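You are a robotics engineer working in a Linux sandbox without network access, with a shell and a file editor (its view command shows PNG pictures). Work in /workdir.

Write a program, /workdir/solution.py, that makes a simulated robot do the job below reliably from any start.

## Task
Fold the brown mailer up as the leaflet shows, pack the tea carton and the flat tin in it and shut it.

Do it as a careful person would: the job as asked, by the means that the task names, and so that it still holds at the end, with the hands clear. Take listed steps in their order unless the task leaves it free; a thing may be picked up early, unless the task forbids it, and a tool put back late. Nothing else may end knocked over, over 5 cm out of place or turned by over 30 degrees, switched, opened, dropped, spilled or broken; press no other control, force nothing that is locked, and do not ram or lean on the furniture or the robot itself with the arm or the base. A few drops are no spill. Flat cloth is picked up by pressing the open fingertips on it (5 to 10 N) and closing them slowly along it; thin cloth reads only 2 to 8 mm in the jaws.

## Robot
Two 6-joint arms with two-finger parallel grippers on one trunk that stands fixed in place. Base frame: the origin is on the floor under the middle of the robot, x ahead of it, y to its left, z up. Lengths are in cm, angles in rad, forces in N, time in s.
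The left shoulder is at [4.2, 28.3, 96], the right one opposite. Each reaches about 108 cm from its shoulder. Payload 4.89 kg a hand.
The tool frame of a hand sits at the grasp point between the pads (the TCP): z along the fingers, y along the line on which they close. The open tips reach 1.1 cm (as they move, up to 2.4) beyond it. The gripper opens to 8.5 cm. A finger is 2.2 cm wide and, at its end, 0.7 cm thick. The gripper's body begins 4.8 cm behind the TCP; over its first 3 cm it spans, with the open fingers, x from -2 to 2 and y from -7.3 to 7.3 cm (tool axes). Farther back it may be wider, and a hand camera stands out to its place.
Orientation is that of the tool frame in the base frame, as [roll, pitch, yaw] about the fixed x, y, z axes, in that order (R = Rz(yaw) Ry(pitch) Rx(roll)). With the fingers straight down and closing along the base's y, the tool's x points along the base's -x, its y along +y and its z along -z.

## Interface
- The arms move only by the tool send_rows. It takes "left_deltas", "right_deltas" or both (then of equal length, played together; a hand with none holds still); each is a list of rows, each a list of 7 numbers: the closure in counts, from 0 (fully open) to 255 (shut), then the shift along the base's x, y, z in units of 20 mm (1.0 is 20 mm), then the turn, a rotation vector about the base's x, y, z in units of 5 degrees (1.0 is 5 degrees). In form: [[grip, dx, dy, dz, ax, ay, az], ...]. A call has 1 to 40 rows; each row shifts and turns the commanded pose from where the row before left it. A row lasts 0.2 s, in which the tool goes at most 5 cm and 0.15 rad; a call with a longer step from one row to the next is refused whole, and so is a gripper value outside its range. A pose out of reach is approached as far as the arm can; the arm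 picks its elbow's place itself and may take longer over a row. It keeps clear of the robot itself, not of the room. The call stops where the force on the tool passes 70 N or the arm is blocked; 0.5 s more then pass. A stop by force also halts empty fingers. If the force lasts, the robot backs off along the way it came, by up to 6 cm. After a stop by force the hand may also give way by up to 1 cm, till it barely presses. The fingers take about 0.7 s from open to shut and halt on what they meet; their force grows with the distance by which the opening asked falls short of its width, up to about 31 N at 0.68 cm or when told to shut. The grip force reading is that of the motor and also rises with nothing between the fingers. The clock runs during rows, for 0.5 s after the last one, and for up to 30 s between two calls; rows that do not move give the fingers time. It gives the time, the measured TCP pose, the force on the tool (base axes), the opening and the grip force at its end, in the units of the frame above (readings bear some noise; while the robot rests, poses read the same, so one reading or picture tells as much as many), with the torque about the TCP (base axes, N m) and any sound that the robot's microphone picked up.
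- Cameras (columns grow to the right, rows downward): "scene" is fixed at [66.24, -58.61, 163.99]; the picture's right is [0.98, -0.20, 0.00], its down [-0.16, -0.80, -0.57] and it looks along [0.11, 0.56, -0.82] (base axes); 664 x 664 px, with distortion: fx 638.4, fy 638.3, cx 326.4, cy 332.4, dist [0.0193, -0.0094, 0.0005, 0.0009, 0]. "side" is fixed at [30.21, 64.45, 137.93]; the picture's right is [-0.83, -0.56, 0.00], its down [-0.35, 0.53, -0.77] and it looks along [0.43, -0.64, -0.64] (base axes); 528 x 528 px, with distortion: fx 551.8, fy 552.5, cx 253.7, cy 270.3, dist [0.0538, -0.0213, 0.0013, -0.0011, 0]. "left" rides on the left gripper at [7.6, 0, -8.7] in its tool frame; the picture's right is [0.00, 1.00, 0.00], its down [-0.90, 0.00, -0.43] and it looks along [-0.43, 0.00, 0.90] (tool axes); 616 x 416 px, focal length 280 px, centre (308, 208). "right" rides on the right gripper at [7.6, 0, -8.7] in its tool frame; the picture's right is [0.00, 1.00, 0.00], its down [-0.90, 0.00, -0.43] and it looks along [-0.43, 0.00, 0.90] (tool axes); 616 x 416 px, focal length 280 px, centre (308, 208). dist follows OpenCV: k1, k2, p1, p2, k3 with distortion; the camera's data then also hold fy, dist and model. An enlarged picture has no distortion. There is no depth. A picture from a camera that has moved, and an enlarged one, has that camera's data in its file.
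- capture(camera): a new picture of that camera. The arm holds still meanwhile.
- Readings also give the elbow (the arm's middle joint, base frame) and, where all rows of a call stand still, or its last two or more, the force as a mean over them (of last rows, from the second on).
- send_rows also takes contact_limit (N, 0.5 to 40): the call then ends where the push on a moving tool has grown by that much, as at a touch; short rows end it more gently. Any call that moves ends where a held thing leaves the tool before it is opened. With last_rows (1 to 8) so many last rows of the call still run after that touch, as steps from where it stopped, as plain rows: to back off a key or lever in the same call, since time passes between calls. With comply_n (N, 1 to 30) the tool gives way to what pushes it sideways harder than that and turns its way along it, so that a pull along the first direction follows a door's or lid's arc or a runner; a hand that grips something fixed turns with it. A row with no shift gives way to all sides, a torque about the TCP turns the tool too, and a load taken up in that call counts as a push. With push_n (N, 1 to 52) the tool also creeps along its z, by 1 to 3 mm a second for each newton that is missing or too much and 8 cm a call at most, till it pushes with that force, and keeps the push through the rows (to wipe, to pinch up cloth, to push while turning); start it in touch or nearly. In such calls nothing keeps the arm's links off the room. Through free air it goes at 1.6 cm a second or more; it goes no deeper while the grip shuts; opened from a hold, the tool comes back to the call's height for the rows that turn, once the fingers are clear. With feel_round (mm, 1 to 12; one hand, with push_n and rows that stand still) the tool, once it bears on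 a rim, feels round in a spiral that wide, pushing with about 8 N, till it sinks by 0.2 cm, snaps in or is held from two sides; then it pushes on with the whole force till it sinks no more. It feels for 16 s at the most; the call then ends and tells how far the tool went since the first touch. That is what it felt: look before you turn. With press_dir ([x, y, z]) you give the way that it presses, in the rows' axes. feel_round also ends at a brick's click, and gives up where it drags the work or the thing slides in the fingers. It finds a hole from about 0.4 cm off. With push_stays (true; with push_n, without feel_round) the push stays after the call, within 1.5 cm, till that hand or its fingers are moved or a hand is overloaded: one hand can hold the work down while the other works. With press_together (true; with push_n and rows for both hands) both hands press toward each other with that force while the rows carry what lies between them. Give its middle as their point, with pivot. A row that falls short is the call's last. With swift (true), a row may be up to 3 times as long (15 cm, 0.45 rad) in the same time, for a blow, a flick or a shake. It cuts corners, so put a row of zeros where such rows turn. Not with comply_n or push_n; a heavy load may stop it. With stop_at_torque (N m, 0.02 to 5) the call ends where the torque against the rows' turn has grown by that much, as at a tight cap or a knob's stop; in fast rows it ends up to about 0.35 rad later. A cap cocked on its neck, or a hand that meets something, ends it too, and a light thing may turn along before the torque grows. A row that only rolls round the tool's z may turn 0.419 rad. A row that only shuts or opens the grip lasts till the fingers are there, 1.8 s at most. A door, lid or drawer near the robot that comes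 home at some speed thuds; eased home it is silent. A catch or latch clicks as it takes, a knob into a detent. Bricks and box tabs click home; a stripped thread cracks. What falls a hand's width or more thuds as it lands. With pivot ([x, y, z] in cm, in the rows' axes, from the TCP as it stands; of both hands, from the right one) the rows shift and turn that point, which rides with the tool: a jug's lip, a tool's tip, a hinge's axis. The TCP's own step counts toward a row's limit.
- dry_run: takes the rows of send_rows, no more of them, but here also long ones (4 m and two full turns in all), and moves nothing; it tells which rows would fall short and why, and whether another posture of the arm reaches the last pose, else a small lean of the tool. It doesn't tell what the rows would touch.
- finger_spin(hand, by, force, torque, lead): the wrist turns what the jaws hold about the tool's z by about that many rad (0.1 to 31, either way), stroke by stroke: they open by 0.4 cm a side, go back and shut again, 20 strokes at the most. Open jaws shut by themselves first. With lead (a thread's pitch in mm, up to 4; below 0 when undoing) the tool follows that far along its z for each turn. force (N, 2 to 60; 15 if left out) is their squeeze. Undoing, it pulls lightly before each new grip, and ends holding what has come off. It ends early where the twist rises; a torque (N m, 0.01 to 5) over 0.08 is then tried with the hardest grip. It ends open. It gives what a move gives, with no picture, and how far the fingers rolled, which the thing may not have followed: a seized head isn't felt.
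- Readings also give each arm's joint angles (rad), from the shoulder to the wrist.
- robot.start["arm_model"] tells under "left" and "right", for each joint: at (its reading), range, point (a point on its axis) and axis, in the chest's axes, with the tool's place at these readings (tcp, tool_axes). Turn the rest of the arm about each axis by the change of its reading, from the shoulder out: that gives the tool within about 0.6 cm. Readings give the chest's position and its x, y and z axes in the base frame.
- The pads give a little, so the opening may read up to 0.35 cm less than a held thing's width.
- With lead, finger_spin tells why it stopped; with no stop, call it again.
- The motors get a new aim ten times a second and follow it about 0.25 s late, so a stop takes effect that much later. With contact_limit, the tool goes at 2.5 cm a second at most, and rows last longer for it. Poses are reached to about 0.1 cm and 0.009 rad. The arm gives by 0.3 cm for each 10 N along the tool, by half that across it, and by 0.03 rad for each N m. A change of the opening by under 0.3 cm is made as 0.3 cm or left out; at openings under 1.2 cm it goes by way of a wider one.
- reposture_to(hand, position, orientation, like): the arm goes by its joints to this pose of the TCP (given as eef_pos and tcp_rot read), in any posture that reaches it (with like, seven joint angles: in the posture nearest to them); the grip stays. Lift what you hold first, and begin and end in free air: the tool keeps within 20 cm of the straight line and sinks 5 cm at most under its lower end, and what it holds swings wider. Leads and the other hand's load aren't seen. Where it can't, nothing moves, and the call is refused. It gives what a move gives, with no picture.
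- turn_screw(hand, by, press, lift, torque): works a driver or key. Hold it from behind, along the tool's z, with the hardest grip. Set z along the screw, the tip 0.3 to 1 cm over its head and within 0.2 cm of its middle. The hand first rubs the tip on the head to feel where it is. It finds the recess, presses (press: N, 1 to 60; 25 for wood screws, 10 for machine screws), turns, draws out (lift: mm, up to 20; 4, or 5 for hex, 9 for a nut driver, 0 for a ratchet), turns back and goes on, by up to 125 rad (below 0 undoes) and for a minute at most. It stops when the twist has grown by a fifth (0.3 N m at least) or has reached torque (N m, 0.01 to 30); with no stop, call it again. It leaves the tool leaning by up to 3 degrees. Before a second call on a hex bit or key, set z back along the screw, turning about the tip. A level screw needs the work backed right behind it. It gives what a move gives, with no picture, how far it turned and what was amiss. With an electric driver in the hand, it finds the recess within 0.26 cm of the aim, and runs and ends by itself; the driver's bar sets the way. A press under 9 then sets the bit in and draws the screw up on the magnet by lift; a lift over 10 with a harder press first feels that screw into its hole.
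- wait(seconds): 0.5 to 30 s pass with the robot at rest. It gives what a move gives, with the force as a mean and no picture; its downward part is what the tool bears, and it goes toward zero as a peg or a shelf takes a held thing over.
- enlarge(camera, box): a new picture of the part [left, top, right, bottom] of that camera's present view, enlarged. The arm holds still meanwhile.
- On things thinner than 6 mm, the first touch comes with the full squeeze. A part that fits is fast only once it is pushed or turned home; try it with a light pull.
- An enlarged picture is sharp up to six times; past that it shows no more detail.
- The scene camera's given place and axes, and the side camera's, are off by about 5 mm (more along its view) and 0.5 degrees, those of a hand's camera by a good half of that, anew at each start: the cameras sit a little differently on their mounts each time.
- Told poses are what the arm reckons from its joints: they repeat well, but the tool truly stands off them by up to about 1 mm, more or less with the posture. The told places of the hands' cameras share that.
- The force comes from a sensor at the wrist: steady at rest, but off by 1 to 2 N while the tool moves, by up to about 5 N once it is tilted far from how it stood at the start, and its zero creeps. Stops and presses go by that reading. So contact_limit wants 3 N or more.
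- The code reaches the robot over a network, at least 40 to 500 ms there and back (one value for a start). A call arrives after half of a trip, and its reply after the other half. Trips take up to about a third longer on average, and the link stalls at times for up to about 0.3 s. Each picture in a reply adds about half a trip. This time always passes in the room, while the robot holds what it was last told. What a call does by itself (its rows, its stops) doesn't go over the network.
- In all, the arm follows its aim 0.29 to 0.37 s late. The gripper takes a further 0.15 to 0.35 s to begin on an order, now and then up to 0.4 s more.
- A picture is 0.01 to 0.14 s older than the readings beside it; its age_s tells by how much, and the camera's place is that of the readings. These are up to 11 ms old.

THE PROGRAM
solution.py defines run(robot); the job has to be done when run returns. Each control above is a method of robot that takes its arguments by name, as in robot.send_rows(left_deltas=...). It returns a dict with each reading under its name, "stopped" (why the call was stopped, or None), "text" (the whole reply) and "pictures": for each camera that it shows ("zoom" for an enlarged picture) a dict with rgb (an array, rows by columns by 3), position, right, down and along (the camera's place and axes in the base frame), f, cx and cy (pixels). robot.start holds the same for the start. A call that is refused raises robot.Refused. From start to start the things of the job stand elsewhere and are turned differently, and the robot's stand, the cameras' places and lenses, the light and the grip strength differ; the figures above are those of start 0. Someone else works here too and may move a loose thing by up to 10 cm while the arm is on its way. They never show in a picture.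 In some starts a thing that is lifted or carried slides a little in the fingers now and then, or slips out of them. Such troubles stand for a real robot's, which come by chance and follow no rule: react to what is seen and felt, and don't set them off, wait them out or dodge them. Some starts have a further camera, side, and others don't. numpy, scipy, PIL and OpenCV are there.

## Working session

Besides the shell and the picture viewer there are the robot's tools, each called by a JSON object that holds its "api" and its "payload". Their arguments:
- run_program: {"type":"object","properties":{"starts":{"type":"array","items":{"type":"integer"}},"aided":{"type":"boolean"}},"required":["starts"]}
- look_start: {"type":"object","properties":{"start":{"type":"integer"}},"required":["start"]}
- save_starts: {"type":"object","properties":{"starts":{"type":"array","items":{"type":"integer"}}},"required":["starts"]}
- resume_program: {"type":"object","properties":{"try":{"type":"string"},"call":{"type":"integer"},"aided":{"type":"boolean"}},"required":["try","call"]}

Start 0 reads:
clock: 0.0
left_eef_pos: [60.54, 21.16, 102.29]
left_tcp_rot: [3.142, 0.0, -3.14]
left_force: [0.0, 0.0, 0.0]
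left_ft_torque: [0.0, 0.0, 0.0]
left_width: 8.51
left_finger_force: 0.0
left_joint angles: [0.134, 0.218, 0.0, 1.637, 1.855, 1.571, 0.134]
left_elbow: [15.0, 40.1, 137.5]
right_eef_pos: [51.89, -32.59, 99.91]
right_tcp_rot: [3.141, 0.002, 3.14]
right_force: [0.0, 0.0, 0.0]
right_ft_torque: [0.0, 0.0, 0.0]
right_width: 8.51
right_finger_force: 0.1
right_joint angles: [-0.089, -0.038, 0.0, 1.984, 1.946, 1.571, -0.086]
right_elbow: [4.5, -41.2, 138.48]
chest position: [0.02, -0.0, 96.01]
chest axes: [[1.0, 0.0004, 0.0], [-0.0004, 1.0, 0.0], [0.0, 0.0, 1.0]]
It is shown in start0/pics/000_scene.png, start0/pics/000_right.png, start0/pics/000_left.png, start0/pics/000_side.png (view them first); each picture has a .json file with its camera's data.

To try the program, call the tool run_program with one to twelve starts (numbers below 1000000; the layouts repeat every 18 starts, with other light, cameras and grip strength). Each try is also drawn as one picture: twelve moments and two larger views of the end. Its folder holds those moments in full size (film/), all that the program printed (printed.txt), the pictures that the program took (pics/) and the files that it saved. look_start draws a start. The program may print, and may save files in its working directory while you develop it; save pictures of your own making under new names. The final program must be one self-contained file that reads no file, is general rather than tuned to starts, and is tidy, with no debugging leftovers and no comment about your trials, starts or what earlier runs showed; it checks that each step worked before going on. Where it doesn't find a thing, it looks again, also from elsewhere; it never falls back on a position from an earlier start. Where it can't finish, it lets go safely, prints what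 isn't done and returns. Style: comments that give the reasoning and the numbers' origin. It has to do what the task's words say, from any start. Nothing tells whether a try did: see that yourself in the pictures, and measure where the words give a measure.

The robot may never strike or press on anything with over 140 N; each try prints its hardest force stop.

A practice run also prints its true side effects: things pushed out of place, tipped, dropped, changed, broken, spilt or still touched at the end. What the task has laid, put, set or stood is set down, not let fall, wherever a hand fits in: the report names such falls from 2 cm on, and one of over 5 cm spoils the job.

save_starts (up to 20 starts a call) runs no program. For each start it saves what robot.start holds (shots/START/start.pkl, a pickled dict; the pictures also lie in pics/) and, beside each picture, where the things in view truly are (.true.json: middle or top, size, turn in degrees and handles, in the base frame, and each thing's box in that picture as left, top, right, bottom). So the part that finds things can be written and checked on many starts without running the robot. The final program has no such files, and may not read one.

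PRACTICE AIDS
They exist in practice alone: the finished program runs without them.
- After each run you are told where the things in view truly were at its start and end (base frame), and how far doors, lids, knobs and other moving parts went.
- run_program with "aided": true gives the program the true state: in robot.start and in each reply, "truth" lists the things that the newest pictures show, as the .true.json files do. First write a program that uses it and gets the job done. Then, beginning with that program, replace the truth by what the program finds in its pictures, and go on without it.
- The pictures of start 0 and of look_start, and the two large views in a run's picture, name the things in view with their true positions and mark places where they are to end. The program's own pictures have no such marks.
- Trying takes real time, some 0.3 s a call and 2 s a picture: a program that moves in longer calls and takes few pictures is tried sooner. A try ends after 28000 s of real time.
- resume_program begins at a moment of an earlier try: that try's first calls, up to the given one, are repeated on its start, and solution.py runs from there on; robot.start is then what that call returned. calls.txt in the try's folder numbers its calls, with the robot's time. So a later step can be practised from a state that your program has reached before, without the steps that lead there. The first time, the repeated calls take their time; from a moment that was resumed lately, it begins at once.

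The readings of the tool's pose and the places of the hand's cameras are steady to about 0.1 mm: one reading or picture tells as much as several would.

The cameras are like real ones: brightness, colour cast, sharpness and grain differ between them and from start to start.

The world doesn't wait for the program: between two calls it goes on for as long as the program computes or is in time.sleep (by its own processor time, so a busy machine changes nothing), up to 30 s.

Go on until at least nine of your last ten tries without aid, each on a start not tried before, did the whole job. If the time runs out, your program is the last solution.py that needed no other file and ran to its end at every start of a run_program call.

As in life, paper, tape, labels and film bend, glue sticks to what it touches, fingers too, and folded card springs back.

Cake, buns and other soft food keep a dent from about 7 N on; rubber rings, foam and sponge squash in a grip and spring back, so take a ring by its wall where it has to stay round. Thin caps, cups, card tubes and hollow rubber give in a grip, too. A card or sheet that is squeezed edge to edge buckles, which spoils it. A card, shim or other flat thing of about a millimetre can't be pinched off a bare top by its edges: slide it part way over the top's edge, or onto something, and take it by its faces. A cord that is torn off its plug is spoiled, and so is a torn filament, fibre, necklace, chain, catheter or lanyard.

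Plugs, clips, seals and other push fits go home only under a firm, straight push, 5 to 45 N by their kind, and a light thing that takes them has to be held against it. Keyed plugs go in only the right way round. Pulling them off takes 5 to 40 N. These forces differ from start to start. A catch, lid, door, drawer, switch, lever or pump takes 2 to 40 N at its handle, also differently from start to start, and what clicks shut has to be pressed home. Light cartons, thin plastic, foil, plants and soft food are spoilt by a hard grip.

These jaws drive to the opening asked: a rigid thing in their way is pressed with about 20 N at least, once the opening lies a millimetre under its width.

```bash
cd /workdir; ls -laR . | head -50; cat start0/pics/*.json | head -150; nproc; free -g
```

```text
.:
total 16
drwxr-xr-x  4 agent agent 4096 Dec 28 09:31 .
drwxr-xr-x 22 root  root  4096 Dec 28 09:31 ..
drwxr-xr-x  2 agent agent 4096 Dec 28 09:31 pics
drwxr-xr-x  3 agent agent 4096 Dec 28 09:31 start0

./pics:
total 8
drwxr-xr-x 2 agent agent 4096 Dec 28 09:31 .
drwxr-xr-x 4 agent agent 4096 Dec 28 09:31 ..

./start0:
total 12
drwxr-xr-x 3 agent agent 4096 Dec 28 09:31 .
drwxr-xr-x 4 agent agent 4096 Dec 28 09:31 ..
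drwxr-xr-x 2 agent agent 4096 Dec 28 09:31 pics

./start0/pics:
total 1652
drwxr-xr-x 2 agent agent   4096 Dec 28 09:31 .
drwxr-xr-x 3 agent agent   4096 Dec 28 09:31 ..
-rw-r--r-- 1 agent agent    192 Jan  1  1970 000_left.json
-rw-r--r-- 1 agent agent 308224 Jan  1  1970 000_left.png
-rw-r--r-- 1 agent agent    195 Jan  1  1970 000_right.json
-rw-r--r-- 1 agent agent 302751 Jan  1  1970 000_right.png
-rw-r--r-- 1 agent agent    275 Jan  1  1970 000_scene.json
-rw-r--r-- 1 agent agent 614702 Jan  1  1970 000_scene.png
-rw-r--r-- 1 agent agent    276 Jan  1  1970 000_side.json
-rw-r--r-- 1 agent agent 432260 Jan  1  1970 000_side.png
{"position": [52.85, 21.15, 110.98], "right": [-0.001, 1.0, -0.0004], "down": [0.9025, 0.0011, 0.4308], "along": [0.4308, 0.0001, -0.9025], "f": 279.9, "cx": 308.0, "cy": 208.0, "age_s": 0.03}{"position": [44.28, -32.56, 108.55], "right": [0.0016, 1.0, 0.0001], "down": [0.9021, -0.0015, 0.4316], "along": [0.4316, -0.0005, -0.9021], "f": 279.9, "cx": 308.0, "cy": 208.0, "age_s": 0.041}{"position": [66.24, -58.61, 163.99], "right": [0.9802, -0.1982, 0.0], "down": [-0.1623, -0.8025, -0.5742], "along": [0.1138, 0.5628, -0.8187], "f": 638.4, "cx": 326.4, "cy": 332.4, "fy": 638.3, "dist": [0.0193, -0.0094, 0.0005, 0.0009, 0], "model": "radial", "age_s": 0.047}{"position": [30.21, 64.45, 137.93], "right": [-0.8296, -0.5584, 0.0], "down": [-0.3548, 0.5271, -0.7722], "along": [0.4312, -0.6406, -0.6353], "f": 551.8, "cx": 253.7, "cy": 270.3, "fy": 552.5, "dist": [0.0538, -0.0213, 0.0013, -0.0011, 0], "model": "radial", "age_s": 0.022}2
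               total        used        free      shared  buff/cache   available
Mem:               3           0           3           0           0           3
Swap:              0           0           0
```

View /workdir/start0/pics/000_scene.png

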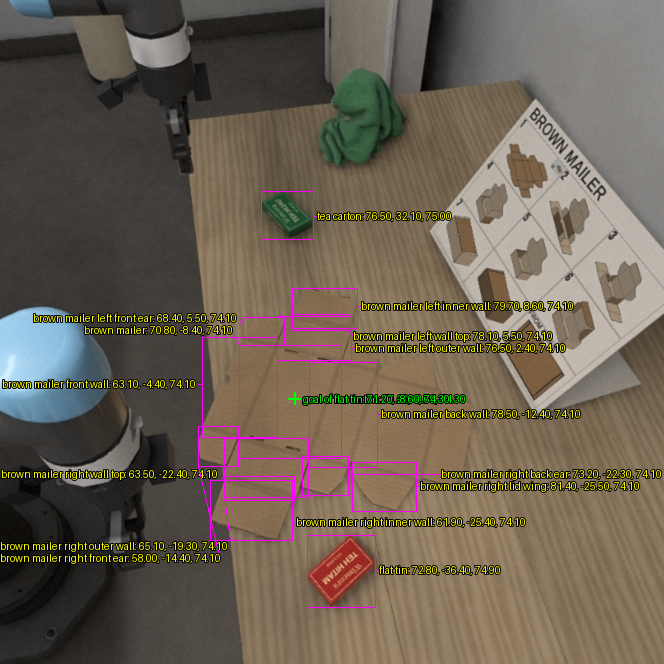

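View /workdir/start0/pics/000_side.png

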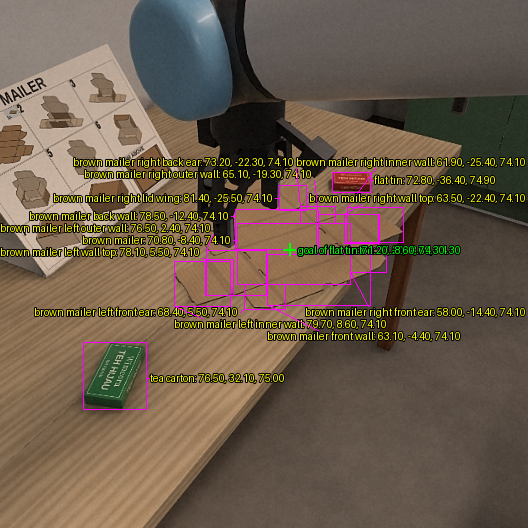

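View /workdir/start0/pics/000_left.png

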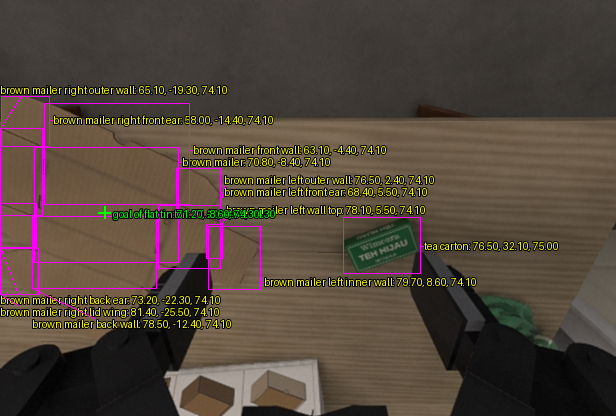

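View /workdir/start0/pics/000_right.png

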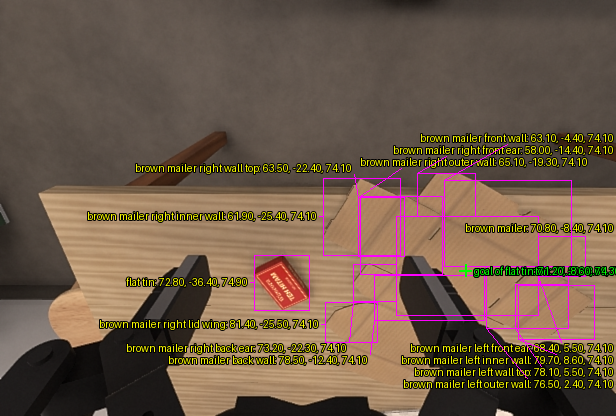

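{"api": "save_starts", "payload": {"starts": [0,1,2,3,4,5,6,7,8,9,10,11,12,13,14,15,16,17]}}

```text
shots/0: start.pkl, pics/000_scene.true.json, pics/000_right.true.json, pics/000_left.true.json, pics/000_side.true.json
shots/1: start.pkl, pics/000_scene.true.json, pics/000_right.true.json, pics/000_left.true.json, pics/000_side.true.json
shots/2: start.pkl, pics/000_scene.true.json, pics/000_right.true.json, pics/000_left.true.json, pics/000_side.true.json
shots/3: start.pkl, pics/000_scene.true.json, pics/000_right.true.json, pics/000_left.true.json, pics/000_side.true.json
shots/4: start.pkl, pics/000_scene.true.json, pics/000_right.true.json, pics/000_left.true.json, pics/000_side.true.json
shots/5: start.pkl, pics/000_scene.true.json, pics/000_right.true.json, pics/000_left.true.json, pics/000_side.true.json
shots/6: start.pkl, pics/000_scene.true.json, pics/000_right.true.json, pics/000_left.true.json, pics/000_side.true.json
shots/7: start.pkl, pics/000_scene.true.json, pics/000_right.true.json, pics/000_left.true.json, pics/000_side.true.json
shots/8: start.pkl, pics/000_scene.true.json, pics/000_right.true.json, pics/000_left.true.json, pics/000_side.true.json
shots/9: start.pkl, pics/000_scene.true.json, pics/000_right.true.json, pics/000_left.true.json, pics/000_side.true.json
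shots/10: start.pkl, pics/000_scene.true.json, pics/000_right.true.json, pics/000_left.true.json, pics/000_side.true.json
shots/11: start.pkl, pics/000_scene.true.json, pics/000_right.true.json, pics/000_left.true.json, pics/000_side.true.json
shots/12: start.pkl, pics/000_scene.true.json, pics/000_right.true.json, pics/000_left.true.json, pics/000_side.true.json
shots/13: start.pkl, pics/000_scene.true.json, pics/000_right.true.json, pics/000_left.true.json, pics/000_side.true.json
shots/14: start.pkl, pics/000_scene.true.json, pics/000_right.true.json, pics/000_left.true.json, pics/000_side.true.json
shots/15: start.pkl, pics/000_scene.true.json, pics/000_right.true.json, pics/000_left.true.json, pics/000_side.true.json
shots/16: start.pkl, pics/000_scene.true.json, pics/000_right.true.json, pics/000_left.true.json, pics/000_side.true.json
shots/17: start.pkl, pics/000_scene.true.json, pics/000_right.true.json, pics/000_left.true.json, pics/000_side.true.json
```

```bash
cd /workdir; ls -R shots | head -40; cat shots/0/pics/*scene*.true.json; python3 -c "
import pickle
d=pickle.load(open('shots/0/start.pkl','rb'))
for k,v in d.items():
    if k=='pictures':
        for c,p in v.items(): print(c,{a:(b if a!='rgb' else b.shape) for a,b in p.items()})
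    else: print(k,v)
"; python3 --version; pip list 2>/dev/null
```

```text
shots:
0
1
10
11
12
13
14
15
16
17
2
3
4
5
6
7
8
9

shots/0:
pics
start.pkl

shots/0/pics:
000_left.json
000_left.png
000_left.true.json
000_right.json
000_right.png
000_right.true.json
000_scene.json
000_scene.png
000_scene.true.json
000_side.json
000_side.png
000_side.true.json

shots/1:
pics
{"time_s": 0.0, "things": [{"name": "brown mailer", "centre": [70.8, -8.4, 74.1], "size": [18.1, 11.1, 0.3], "yaw": -118.0, "tilt": 0, "foot_top_z": [74.0, 74.3], "box": [239, 345, 341, 458]}, {"name": "tea carton", "centre": [76.5, 32.1, 75.0], "size": [10.0, 5.4, 2.0], "yaw": 114.0, "tilt": 0, "foot_top_z": [74.0, 76.0], "box": [261, 191, 313, 239]}, {"name": "brown mailer inside", "top": [71.2, -8.6, 74.3], "size": [13.7, 8.4], "yaw": -118.0}, {"name": "flat tin", "centre": [72.8, -36.4, 74.9], "size": [8.0, 5.0, 1.9], "yaw": -150.0, "tilt": 0, "foot_top_z": [74.0, 75.9], "box": [307, 535, 375, 607]}, {"name": "brown mailer right inner wall", "centre": [61.9, -25.4, 74.1], "handles": [[60.9, -27.5, 74.1]], "moves": "turns", "axis": [-0.89, 0.46, 0.0], "pivot": [63.4, -22.6, 74.1], "now": 0.0, "shut_open": [90.0, 0.0], "box": [210, 480, 292, 540]}, {"name": "brown mailer right wall top", "centre": [63.5, -22.4, 74.1], "moves": "turns", "axis": [-0.89, 0.46, 0.0], "pivot": [63.7, -22.0, 74.1], "now": 0.0, "shut_open": [90.0, 0.0], "box": [224, 476, 294, 500]}, {"name": "brown mailer right outer wall", "centre": [65.1, -19.3, 74.1], "moves": "turns", "axis": [-0.89, 0.46, 0.0], "pivot": [66.6, -16.5, 74.1], "now": -0.0, "shut_open": [90.0, 0.0], "box": [224, 438, 308, 497]}, {"name": "brown mailer right front ear", "centre": [58.0, -14.4, 74.1], "handles": [[57.5, -16.2, 74.1]], "moves": "turns", "axis":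 [-0.89, 0.46, 0.0], "pivot": [59.0, -12.1, 74.1], "now": -0.0, "shut_open": [90.0, 0.0], "box": [198, 426, 238, 466]}, {"name": "brown mailer left front ear", "centre": [68.4, 5.5, 74.1], "handles": [[69.6, 7.0, 74.1]], "moves": "turns", "axis": [0.89, -0.46, 0.0], "pivot": [67.1, 3.4, 74.1], "now": -0.0, "shut_open": [90.0, 0.0], "box": [243, 317, 284, 345]}, {"name": "brown mailer right back ear", "centre": [73.2, -22.3, 74.1], "handles": [[72.0, -23.8, 74.1]], "moves": "turns", "axis": [-0.89, 0.46, 0.0], "pivot": [74.5, -20.2, 74.1], "now": 0.0, "shut_open": [90.0, 0.0], "box": [302, 456, 348, 495]}, {"name": "brown mailer left inner wall", "centre": [79.7, 8.6, 74.1], "handles": [[80.8, 10.6, 74.1]], "moves": "turns", "axis": [0.89, -0.46, 0.0], "pivot": [78.3, 5.8, 74.1], "now": 0.0, "shut_open": [90.0, 0.0], "box": [292, 288, 357, 328]}, {"name": "brown mailer left wall top", "centre": [78.1, 5.5, 74.1], "moves": "turns", "axis": [0.89, -0.46, 0.0], "pivot": [77.9, 5.2, 74.1], "now": 0.0, "shut_open": [90.0, 0.0], "box": [291, 314, 349, 330]}, {"name": "brown mailer left outer wall", "centre": [76.5, 2.4, 74.1], "moves": "turns", "axis": [0.89, -0.46, 0.0], "pivot": [75.0, -0.4, 74.1], "now": -0.0, "shut_open": [90.0, 0.0], "box": [277, 316, 351, 360]}, {"name": "brown mailer front wall", "centre": [63.1, -4.4, 74.1], "moves": "turns", "axis": [0.46, 0.89, 0.0], "pivot": [65.9, -5.8, 74.1], "now": 0.0, "shut_open": [90.0, 0.0], "box": [202, 337, 277, 437]}, {"name": "brown mailer right lid wing", "centre": [81.4, -25.5, 74.1], "handles": [[81.3, -28.0, 74.1]], "moves": "turns", "axis": [-0.89, 0.46, 0.0], "pivot": [82.3, -23.4, 74.1], "now": 0.0, "shut_open": [90.0, 0.0], "box": [352, 462, 416, 511]}, {"name": "brown mailer back wall", "centre": [78.5, -12.4, 74.1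], "moves": "turns", "axis": [-0.46, -0.89, 0.0], "pivot": [75.7, -11.0, 74.1], "now": -0.0, "shut_open": [90.0, 0.0], "box": [309, 362, 377, 467]}]}stopped None
text clock: 0.0
left_eef_pos: [60.54, 21.16, 102.29]
left_tcp_rot: [3.142, 0.0, -3.14]
left_force: [0.0, 0.0, 0.0]
left_ft_torque: [0.0, 0.0, 0.0]
left_width: 8.51
left_finger_force: 0.0
left_joint angles: [0.134, 0.218, 0.0, 1.637, 1.855, 1.571, 0.134]
left_elbow: [15.0, 40.1, 137.5]
right_eef_pos: [51.89, -32.59, 99.91]
right_tcp_rot: [3.141, 0.002, 3.14]
right_force: [0.0, 0.0, 0.0]
right_ft_torque: [0.0, 0.0, 0.0]
right_width: 8.51
right_finger_force: 0.1
right_joint angles: [-0.089, -0.038, 0.0, 1.984, 1.946, 1.571, -0.086]
right_elbow: [4.5, -41.2, 138.48]
chest position: [0.02, -0.0, 96.01]
chest axes: [[1.0, 0.0004, 0.0], [-0.0004, 1.0, 0.0], [0.0, 0.0, 1.0]]
clock 0.0
left_eef_pos [60.54, 21.16, 102.29]
left_tcp_rot [3.142, 0.0, -3.14]
left_force [0.0, 0.0, 0.0]
left_ft_torque [0.0, 0.0, 0.0]
left_width 8.51
left_finger_force 0.0
left_joint angles [0.134, 0.218, 0.0, 1.637, 1.855, 1.571, 0.134]
left_elbow [15.0, 40.1, 137.5]
right_eef_pos [51.89, -32.59, 99.91]
right_tcp_rot [3.141, 0.002, 3.14]
right_force [0.0, 0.0, 0.0]
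right_ft_torque [0.0, 0.0, 0.0]
right_width 8.51
right_finger_force 0.1
right_joint angles [-0.089, -0.038, 0.0, 1.984, 1.946, 1.571, -0.086]
right_elbow [4.5, -41.2, 138.48]
chest position [0.02, -0.0, 96.01]
chest axes [[1.0, 0.0004, 0.0], [-0.0004, 1.0, 0.0], [0.0, 0.0, 1.0]]
scene {'position': array([ 66.24, -58.61, 163.99]), 'right': array([ 0.9802, -0.1982,  0.    ]), 'down': array([-0.1623, -0.8025, -0.5742]), 'along': array([ 0.1138,  0.5628, -0.8187]), 'f': 638.4, 'cx': 326.4, 'cy': 332.4, 'fy': 638.3, 'dist': array([ 0.0193, -0.0094,  0.0005,  0.0009,  0.    ]), 'model': 'radial', 'age_s': 0.047, 'rgb': (664, 664, 3)}
right {'position': array([ 44.28, -32.56, 108.55]), 'right': array([1.6e-03, 1.0e+00, 1.0e-04]), 'down': array([ 0.9021, -0.0015,  0.4316]), 'along': array([ 4.316e-01, -5.000e-04, -9.021e-01]), 'f': 279.9, 'cx': 308.0, 'cy': 208.0, 'age_s': 0.041, 'rgb': (416, 616, 3)}
left {'position': array([ 52.85,  21.15, 110.98]), 'right': array([-1.e-03,  1.e+00, -4.e-04]), 'down': array([0.9025, 0.0011, 0.4308]), 'along': array([ 4.308e-01,  1.000e-04, -9.025e-01]), 'f': 279.9, 'cx': 308.0, 'cy': 208.0, 'age_s': 0.03, 'rgb': (416, 616, 3)}
side {'position': array([ 30.21,  64.45, 137.93]), 'right': array([-0.8296, -0.5584,  0.    ]), 'down': array([-0.3548,  0.5271, -0.7722]), 'along': array([ 0.4312, -0.6406, -0.6353]), 'f': 551.8, 'cx': 253.7, 'cy': 270.3, 'fy': 552.5, 'dist': array([ 0.0538, -0.0213,  0.0013, -0.0011,  0.    ]), 'model': 'radial', 'age_s': 0.022, 'rgb': (528, 528, 3)}
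arm_model {'left': {'at': [0.13369, 0.21817, 0.0, 1.63677, 1.85476, 1.57062, 0.13422], 'range': [[-2.96706, 2.96706], [-1.65806, 1.95477], [0.0, 0.0], [0.03491, 2.86234], [-1.15192, 4.76475], [-2.96706, 2.96706], [-3.05433, 3.05433]], 'point': [[6.0, 42.0, 0.0], [4.16, 28.32, 0.0], [4.16, 28.32, 0.0], [15.02, 40.08, 41.49], [52.32, 35.06, 30.51], [50.62, 22.48, 30.51], [60.53, 21.14, 20.51]], 'axis': [[0.0, 0.0, -1.0], [0.1333, 0.9911, 0.0], [0.0, 0.0, 0.0], [0.1333, 0.9911, 0.0], [-0.1333, -0.9911, 0.0], [0.9911, -0.1333, -0.0002], [0.0002, 0.0001, 1.0]], 'slides': [False, False, False, False, False, False, False], 'tcp': [60.53, 21.14, 6.3], 'tool_axes': [[-1.0, -0.0006, 0.0002], [-0.0006, 1.0, -0.0001], [-0.0002, -0.0001, -1.0]]}, 'right': {'at': [-0.08831, -0.03805, 0.0, 1.98374, 1.94639, 1.57045, -0.08622], 'range': [[-2.96706, 2.96706], [-1.65806, 1.95477], [0.0, 0.0], [0.03491, 2.86234], [-1.15192, 4.76475], [-2.96706, 2.96706], [-3.05433, 3.05433]], 'point': [[6.0, -42.0, 0.0], [7.22, -28.25, 0.0], [7.22, -28.25, 0.0], [4.45, -41.16, 42.47], [40.79, -44.38, 28.12], [41.91, -31.73, 28.12], [51.88, -32.61, 18.13]], 'axis': [[0.0, 0.0, 1.0], [0.0883, 0.9961, 0.0], [0.0, 0.0, 0.0], [0.0883, 0.9961, 0.0], [-0.0883, -0.9961, 0.0], [-0.9961, 0.0883, -0.0009], [0.0009, 0.0002, -1.0]], 'slides': [False, False, False, False, False, False, False], 'tcp': [51.89, -32.61, 3.92], 'tool_axes': [[-1.0, 0.0021, -0.0009], [0.0021, 1.0, 0.0002], [0.0009, 0.0002, -1.0]]}}
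Python 3.13.15
```

```bash
cd /workdir; python3 -c "
import numpy,scipy,cv2,PIL; print(numpy.__version__,scipy.__version__,cv2.__version__,PIL.__version__)
import importlib
for m in ['matplotlib','mujoco','numba','sklearn','skimage']:
    try: importlib.import_module(m); print(m,'ok')
    except Exception as e: print(m,'no')
"
python3 - <<'E'
import json,glob,pickle
for s in range(18):
    th={}
    for f in glob.glob(f'shots/{s}/pics/*.true.json'):
        for t in json.load(open(f))['things']: th[t['name']]=t
    d=pickle.load(open(f'shots/{s}/start.pkl','rb'))
    print(s,list(d['pictures']),d['left_eef_pos'],d['right_eef_pos'],d['chest position'],d['pictures']['scene']['position'])
    for n,t in th.items():
        if 'size' in t: print('   ',n,t.get('centre',t.get('top')),t['size'],t['yaw'])
E
python3 - <<'E'
from PIL import Image
ims=[Image.open(f'/workdir/shots/{s}/pics/000_scene.png').resize((500,500)) for s in range(18)]
for k in range(2):
    W=Image.new('RGB',(1500,1500))
    for i in range(9): W.paste(ims[k*9+i],((i%3)*500,(i//3)*500))
    W.save(f'/workdir/pics/all{k}.png')
E
```

```text
2.3.5 1.16.1 4.12.0 12.3.0
matplotlib no
mujoco ok
numba no
sklearn no
skimage no
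0 ['scene', 'right', 'left', 'side'] [60.54, 21.16, 102.29] [51.89, -32.59, 99.91] [0.02, -0.0, 96.01] [ 66.24 -58.61 163.99]
    brown mailer [70.8, -8.4, 74.1] [18.1, 11.1, 0.3] -118.0
    tea carton [76.5, 32.1, 75.0] [10.0, 5.4, 2.0] 114.0
    brown mailer inside [71.2, -8.6, 74.3] [13.7, 8.4] -118.0
    flat tin [72.8, -36.4, 74.9] [8.0, 5.0, 1.9] -150.0
1 ['scene', 'right', 'left', 'side'] [55.72, 29.32, 107.98] [60.11, -14.49, 102.61] [-0.01, -0.01, 95.99] [ 31.01 -62.7  144.76]
    brown mailer [55.7, 5.3, 74.1] [18.1, 11.1, 0.3] -104.0
    tea carton [60.6, 34.9, 75.0] [10.0, 5.4, 2.0] 41.0
    brown mailer inside [56.0, 5.2, 74.3] [13.7, 8.4] -104.0
    flat tin [60.0, -30.8, 74.9] [8.0, 5.0, 1.9] 139.0
2 ['scene', 'right', 'left', 'side'] [59.05, 14.87, 107.49] [49.93, -34.13, 104.45] [0.0, -0.0, 95.98] [ 29.17  61.33 151.54]
    brown mailer [38.3, -9.6, 74.1] [18.1, 11.1, 0.3] -130.0
    tea carton [42.1, 27.8, 75.0] [10.0, 5.4, 2.0] 133.0
    brown mailer inside [38.6, -9.8, 74.3] [13.7, 8.4] -130.0
    flat tin [36.6, -34.6, 74.9] [8.0, 5.0, 1.9] -169.0
    mailer leaflet [79.3, -3.9, 87.3] [42.0, 19.3, 26.5] -93.0
3 ['scene', 'right', 'left', 'side'] [55.45, 7.81, 99.7] [57.2, -44.49, 107.58] [-0.02, -0.01, 96.0] [ 17.29 -56.13 165.48]
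    brown mailer [37.3, -9.6, 74.1] [18.1, 11.1, 0.3] -93.0
    tea carton [41.3, 24.7, 75.0] [10.0, 5.4, 2.0] 154.0
    brown mailer inside [37.7, -9.6, 74.3] [13.7, 8.4] -93.0
    flat tin [42.5, -42.5, 74.9] [8.0, 5.0, 1.9] -111.0
    mailer leaflet [80.3, -2.2, 87.3] [42.0, 19.3, 26.5] -79.0
4 ['scene', 'right', 'left', 'side'] [56.76, 29.7, 99.89] [67.17, -21.23, 99.54] [0.0, -0.01, 95.99] [  7.43 -56.68 190.2 ]
    brown mailer [54.2, 1.5, 74.1] [18.1, 11.1, 0.3] -108.0
    tea carton [56.0, 32.1, 75.0] [10.0, 5.4, 2.0] -52.0
    brown mailer inside [54.5, 1.4, 74.3] [13.7, 8.4] -108.0
    flat tin [56.4, -32.9, 74.9] [8.0, 5.0, 1.9] -126.0
5 ['scene', 'right', 'left', 'side'] [68.26, 30.13, 102.83] [51.55, -30.15, 101.12] [0.0, -0.0, 95.98] [ 10.74 -48.17 166.42]
    brown mailer [37.6, -1.0, 74.1] [18.1, 11.1, 0.3] -62.0
    tea carton [37.8, 32.9, 75.0] [10.0, 5.4, 2.0] 33.0
    brown mailer inside [38.0, -0.8, 74.3] [13.7, 8.4] -62.0
    flat tin [42.1, -40.8, 74.9] [8.0, 5.0, 1.9] 17.0
    mailer leaflet [79.1, 1.3, 87.3] [42.0, 19.3, 26.5] -84.0
6 ['scene', 'right', 'left', 'side'] [66.2, 25.33, 107.73] [59.58, -33.61, 105.17] [0.0, -0.01, 95.99] [ 48.18  75.13 137.53]
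    brown mailer [55.0, -3.1, 74.1] [18.1, 11.1, 0.3] -74.0
    tea carton [54.0, 31.9, 75.0] [10.0, 5.4, 2.0] -70.0
    brown mailer inside [55.4, -3.0, 74.3] [13.7, 8.4] -74.0
    flat tin [55.7, -34.0, 74.9] [8.0, 5.0, 1.9] 18.0
7 ['scene', 'right', 'left', 'side'] [70.49, 39.41, 104.27] [67.03, -26.42, 102.71] [0.01, 0.01, 96.01] [ 34.31 -52.05 165.51]
    brown mailer [37.8, 2.3, 74.1] [18.1, 11.1, 0.3] -123.0
    tea carton [41.7, 30.8, 75.0] [10.0, 5.4, 2.0] -50.0
    brown mailer inside [38.2, 2.1, 74.3] [13.7, 8.4] -123.0
    flat tin [39.9, -29.5, 74.9] [8.0, 5.0, 1.9] -163.0
    mailer leaflet [80.9, 9.4, 87.3] [42.0, 19.3, 26.5] -89.0
8 ['scene', 'right', 'left', 'side'] [53.48, 16.84, 108.23] [52.67, -19.17, 107.76] [0.0, 0.02, 96.02] [  9.61 -59.58 135.2 ]
    brown mailer [59.3, -0.6, 74.1] [18.1, 11.1, 0.3] -69.0
    tea carton [58.1, 31.5, 75.0] [10.0, 5.4, 2.0] -64.0
    brown mailer inside [59.7, -0.5, 74.3] [13.7, 8.4] -69.0
    flat tin [62.0, -36.5, 74.9] [8.0, 5.0, 1.9] 155.0
9 ['scene', 'right', 'left', 'side'] [68.16, 29.87, 101.67] [59.11, -26.99, 105.2] [-0.01, 0.0, 95.99] [ 18.13  76.01 138.1 ]
    brown mailer [34.8, -1.6, 74.1] [18.1, 11.1, 0.3] -58.0
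    tea carton [34.4, 35.1, 75.0] [10.0, 5.4, 2.0] -79.0
    brown mailer inside [35.1, -1.4, 74.3] [13.7, 8.4] -58.0
    flat tin [37.5, -28.0, 74.9] [8.0, 5.0, 1.9] 96.0
    mailer leaflet [74.2, 9.0, 87.3] [42.0, 19.3, 26.5] -87.0
10 ['scene', 'right', 'left', 'side'] [53.73, 15.91, 104.63] [70.45, -38.57, 101.93] [-0.01, -0.01, 96.0] [  9.49  61.14 141.16]
    brown mailer [44.9, -6.5, 74.1] [18.1, 11.1, 0.3] -63.0
    tea carton [42.6, 29.5, 75.0] [10.0, 5.4, 2.0] -48.0
    brown mailer inside [45.3, -6.4, 74.3] [13.7, 8.4] -63.0
    flat tin [47.2, -34.6, 74.9] [8.0, 5.0, 1.9] -121.0
11 ['scene', 'right', 'left', 'side'] [62.25, 15.45, 99.4] [63.35, -37.29, 104.52] [0.0, 0.01, 96.0] [ 15.43 -60.68 137.28]
    brown mailer [58.9, -9.8, 74.1] [18.1, 11.1, 0.3] -83.0
    tea carton [68.1, 33.9, 75.0] [10.0, 5.4, 2.0] 32.0
    brown mailer inside [59.3, -9.7, 74.3] [13.7, 8.4] -83.0
    flat tin [63.4, -38.1, 74.9] [8.0, 5.0, 1.9] 90.0
12 ['scene', 'right', 'left', 'side'] [63.43, 29.78, 105.21] [53.33, -17.28, 106.63] [-0.0, 0.01, 95.98] [  8.82 -68.52 139.4 ]
    brown mailer [34.8, 2.5, 74.1] [18.1, 11.1, 0.3] -75.0
    tea carton [39.2, 34.6, 75.0] [10.0, 5.4, 2.0] -67.0
    brown mailer inside [35.2, 2.6, 74.3] [13.7, 8.4] -75.0
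    flat tin [36.4, -29.6, 74.9] [8.0, 5.0, 1.9] -66.0
    mailer leaflet [75.4, 1.7, 87.3] [42.0, 19.3, 26.5] -81.0
13 ['scene', 'right', 'left', 'side'] [54.57, 12.82, 108.23] [62.06, -41.12, 105.1] [0.01, -0.0, 96.01] [ 14.02  64.86 142.81]
    brown mailer [37.8, -13.1, 74.1] [18.1, 11.1, 0.3] -113.0
    tea carton [37.0, 27.4, 75.0] [10.0, 5.4, 2.0] -23.0
    brown mailer inside [38.1, -13.3, 74.3] [13.7, 8.4] -113.0
    flat tin [43.2, -38.3, 74.9] [8.0, 5.0, 1.9] 48.0
    mailer leaflet [80.3, -4.9, 87.3] [42.0, 19.3, 26.5] -94.0
14 ['scene', 'right', 'left', 'side'] [62.22, 21.9, 107.62] [63.33, -24.19, 105.38] [0.0, -0.01, 95.99] [ 43.8   72.51 144.42]
    brown mailer [60.4, -0.8, 74.1] [18.1, 11.1, 0.3] -125.0
    tea carton [62.3, 36.8, 75.0] [10.0, 5.4, 2.0] -163.0
    brown mailer inside [60.8, -1.0, 74.3] [13.7, 8.4] -125.0
    flat tin [63.2, -33.3, 74.9] [8.0, 5.0, 1.9] 107.0
15 ['scene', 'right', 'left', 'side'] [51.82, 21.38, 101.65] [67.69, -32.83, 101.41] [-0.0, -0.01, 96.01] [ 31.18 -42.61 165.24]
    brown mailer [60.3, -3.0, 74.1] [18.1, 11.1, 0.3] -99.0
    tea carton [66.2, 34.7, 75.0] [10.0, 5.4, 2.0] -158.0
    brown mailer inside [60.7, -3.1, 74.3] [13.7, 8.4] -99.0
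    flat tin [62.1, -36.2, 74.9] [8.0, 5.0, 1.9] 176.0
16 ['scene', 'right', 'left', 'side'] [56.04, 0.44, 102.85] [55.03, -46.38, 106.64] [0.01, -0.01, 95.99] [ 19.74  55.31 143.12]
    brown mailer [35.0, -14.7, 74.1] [18.1, 11.1, 0.3] -117.0
    tea carton [36.0, 18.4, 75.0] [10.0, 5.4, 2.0] -174.0
    brown mailer inside [35.4, -14.9, 74.3] [13.7, 8.4] -117.0
    flat tin [36.7, -38.4, 74.9] [8.0, 5.0, 1.9] -74.0
    mailer leaflet [75.2, -10.9, 87.3] [42.0, 19.3, 26.5] -91.0
17 ['scene', 'right', 'left', 'side'] [55.8, 5.12, 106.63] [63.36, -47.78, 102.02] [-0.01, 0.01, 96.01] [ 85.39  32.99 153.6 ]
    brown mailer [39.4, -8.7, 74.1] [18.1, 11.1, 0.3] -94.0
    tea carton [40.4, 21.2, 75.0] [10.0, 5.4, 2.0] -5.0
    brown mailer inside [39.8, -8.7, 74.3] [13.7, 8.4] -94.0
    flat tin [43.0, -38.4, 74.9] [8.0, 5.0, 1.9] -167.0
    mailer leaflet [80.5, -4.4, 87.3] [42.0, 19.3, 26.5] -82.0
```

View /workdir/pics/all0.png

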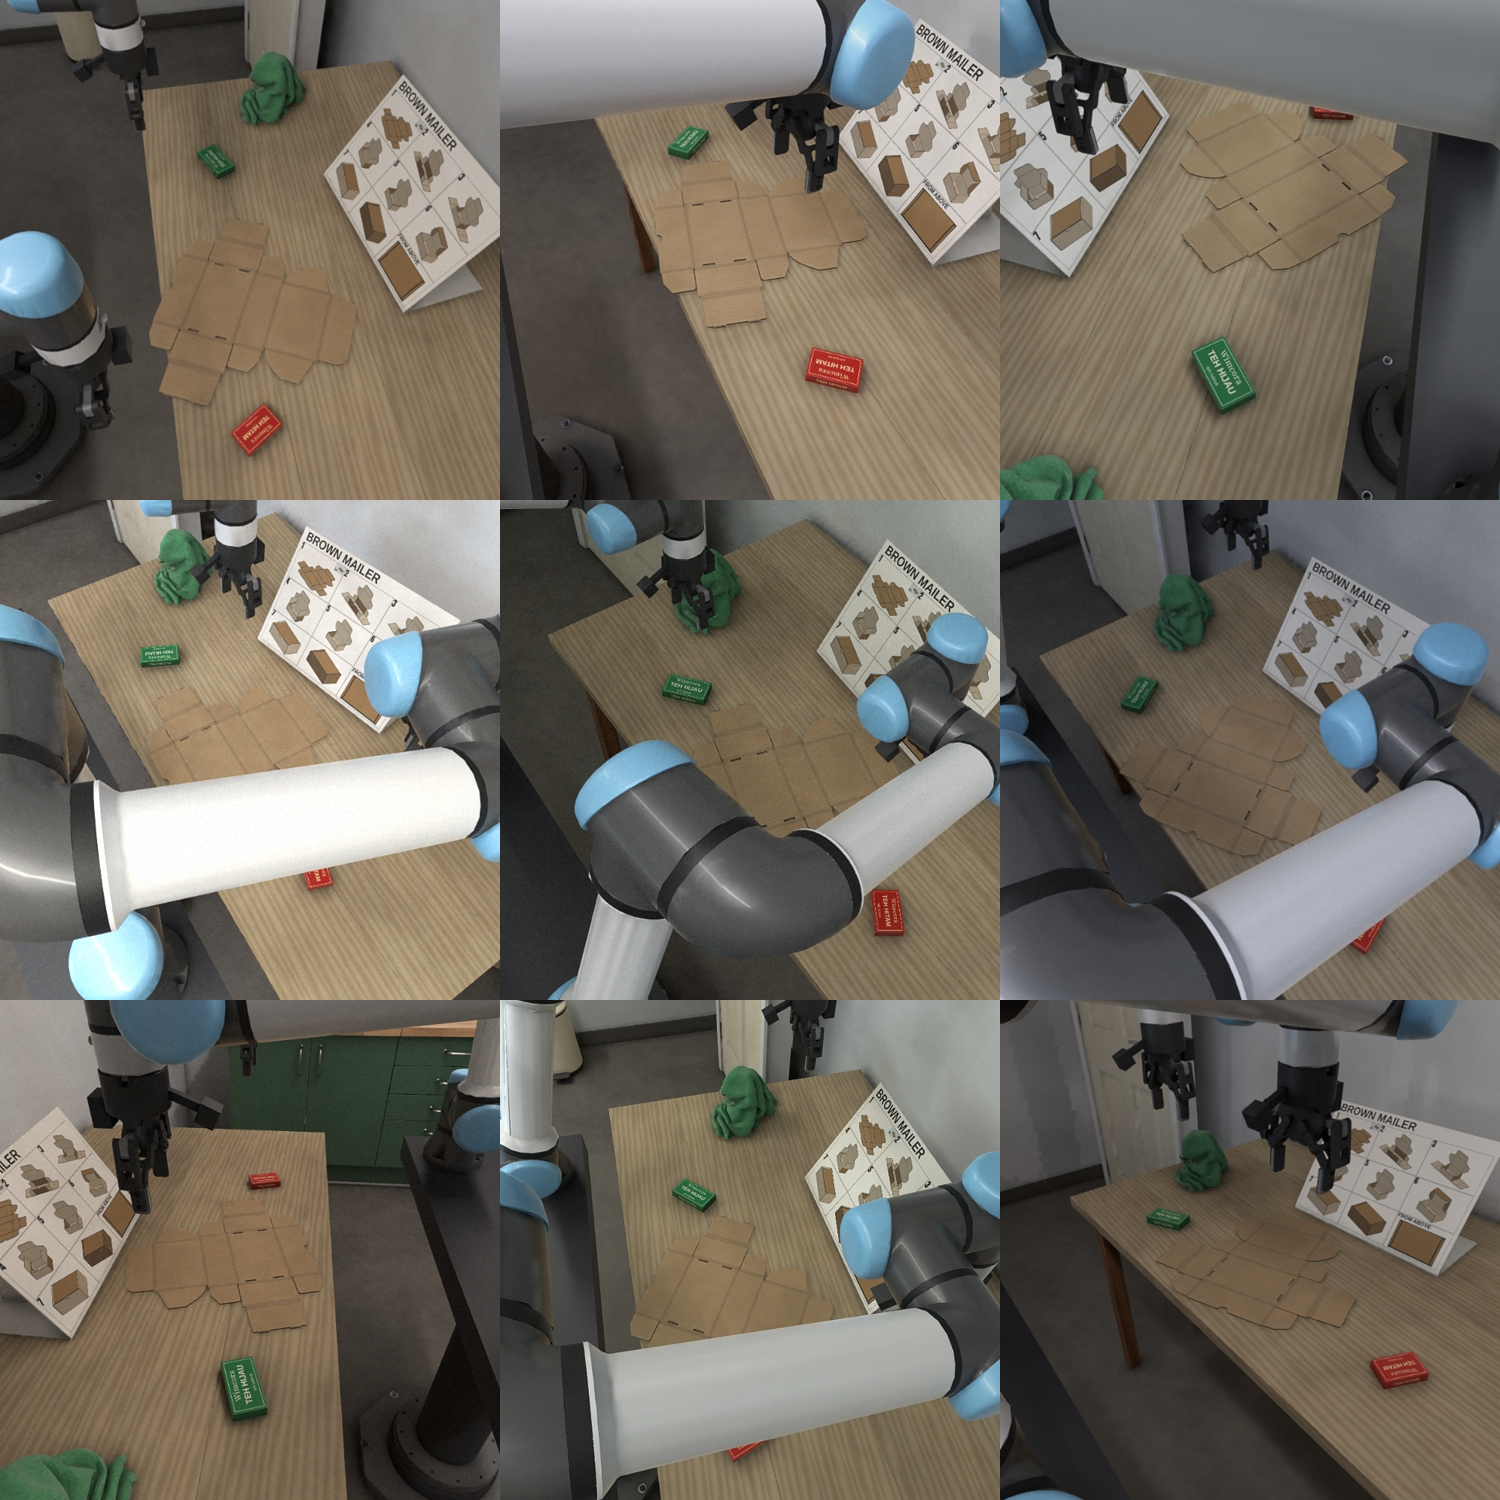

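View /workdir/pics/all1.png

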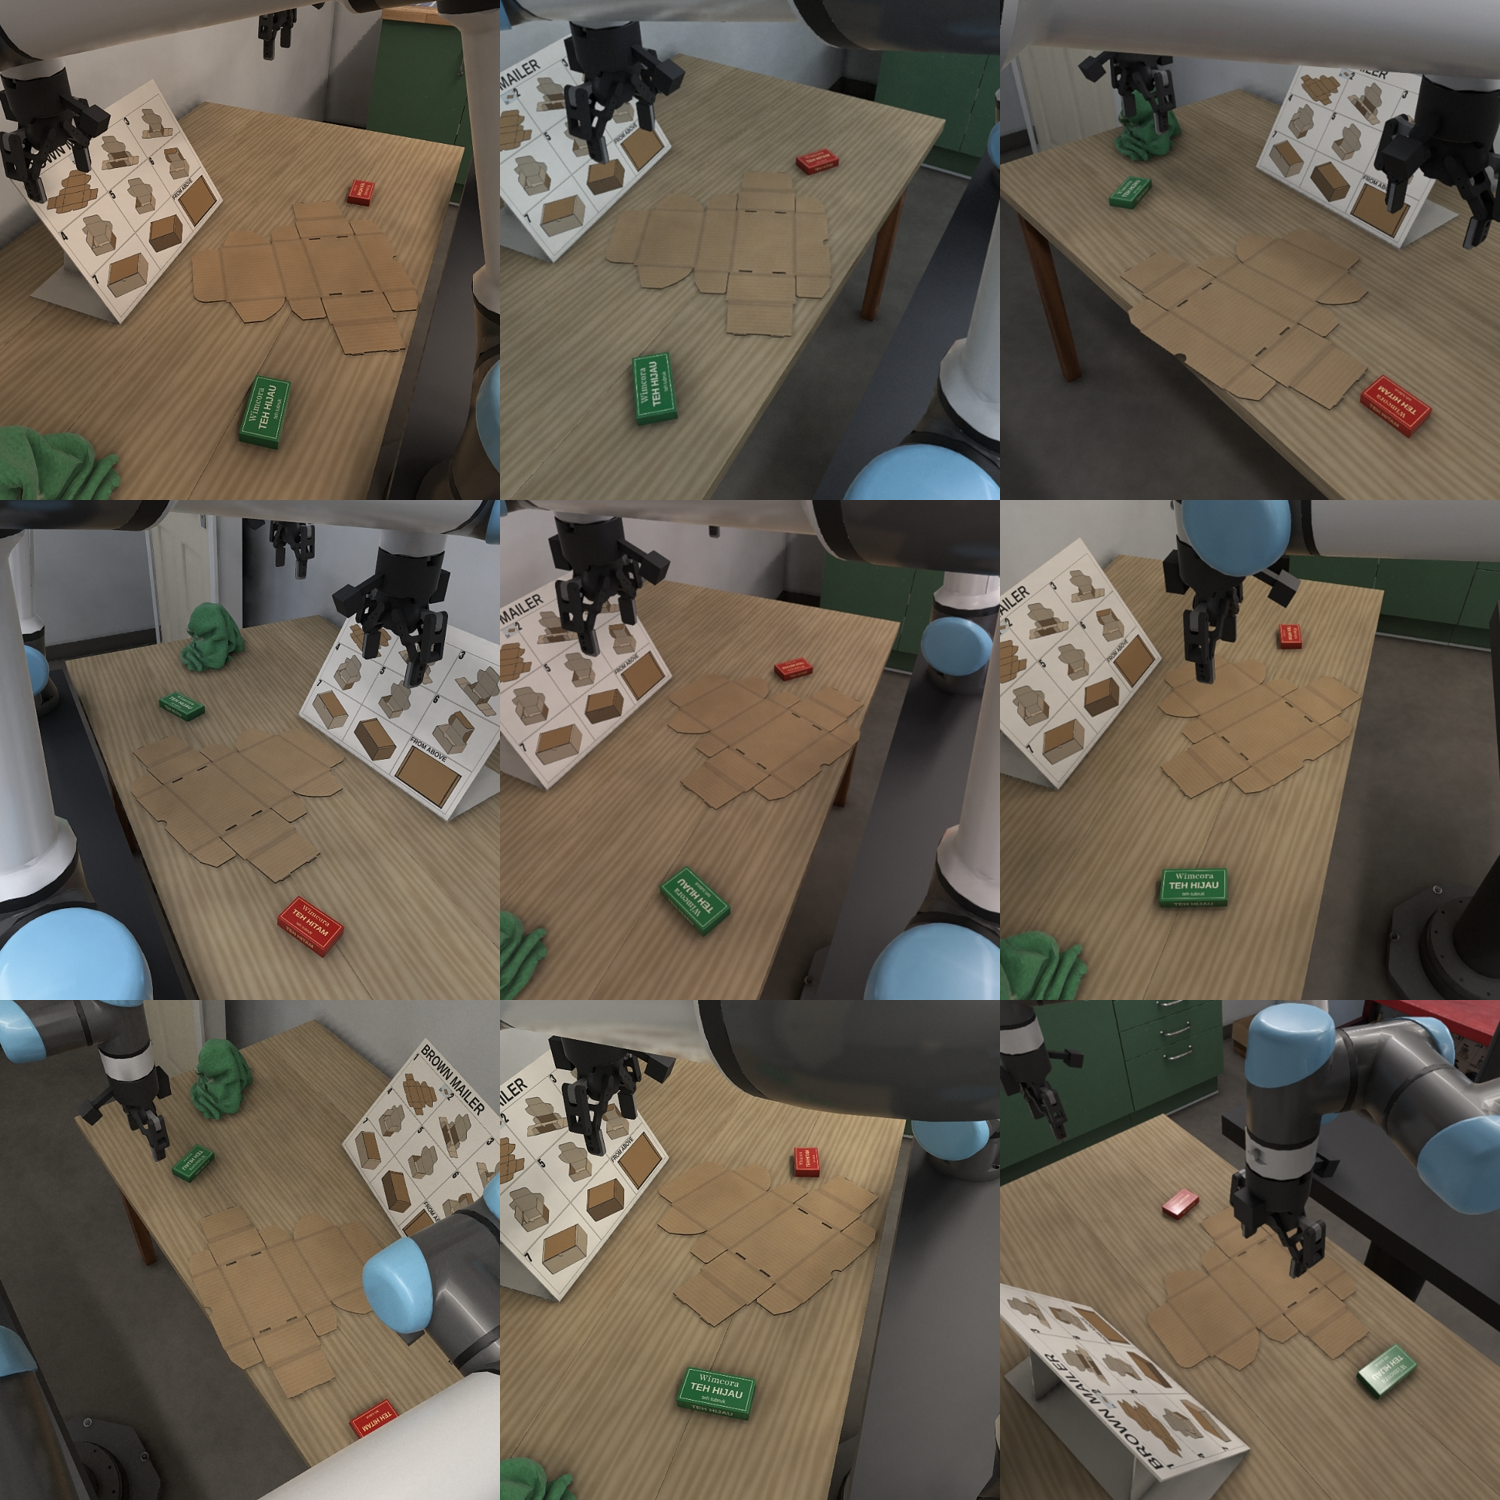

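```bash
cd /workdir; cat > solution.py <<'E'
import numpy as np
from PIL import Image
def run(robot):
    for k,v in robot.start.items():
        if k not in('pictures','text','arm_model'): print(k,v)
    r=robot.enlarge(camera='scene',box=[420,90,664,420])
    print(r['text']); print(r.keys()); print({k:(v if k!='rgb' else v.shape) for k,v in r['pictures']['zoom'].items()})
    r=robot.enlarge(camera='scene',box=[470,120,630,280])
    r=robot.enlarge(camera='scene',box=[430,160,590,320])
    r=robot.enlarge(camera='scene',box=[520,230,664,374])
    r=robot.enlarge(camera='scene',box=[460,250,620,410])
    r=robot.enlarge(camera='scene',box=[190,280,480,550])
    r=robot.send_rows(left_deltas=[[0,0,-1,0,0,0,0]]*4,right_deltas=[[0,0,0,0,0,0,0]]*4)
    print(r['text']); print(r.keys(), r['pictures'].keys())
    print(r.get('truth'))
    r=robot.dry_run(left_deltas=[[0,0,-1,0,0,0,0]]*4)
    print(r)
E
```

```text
(no output)
```

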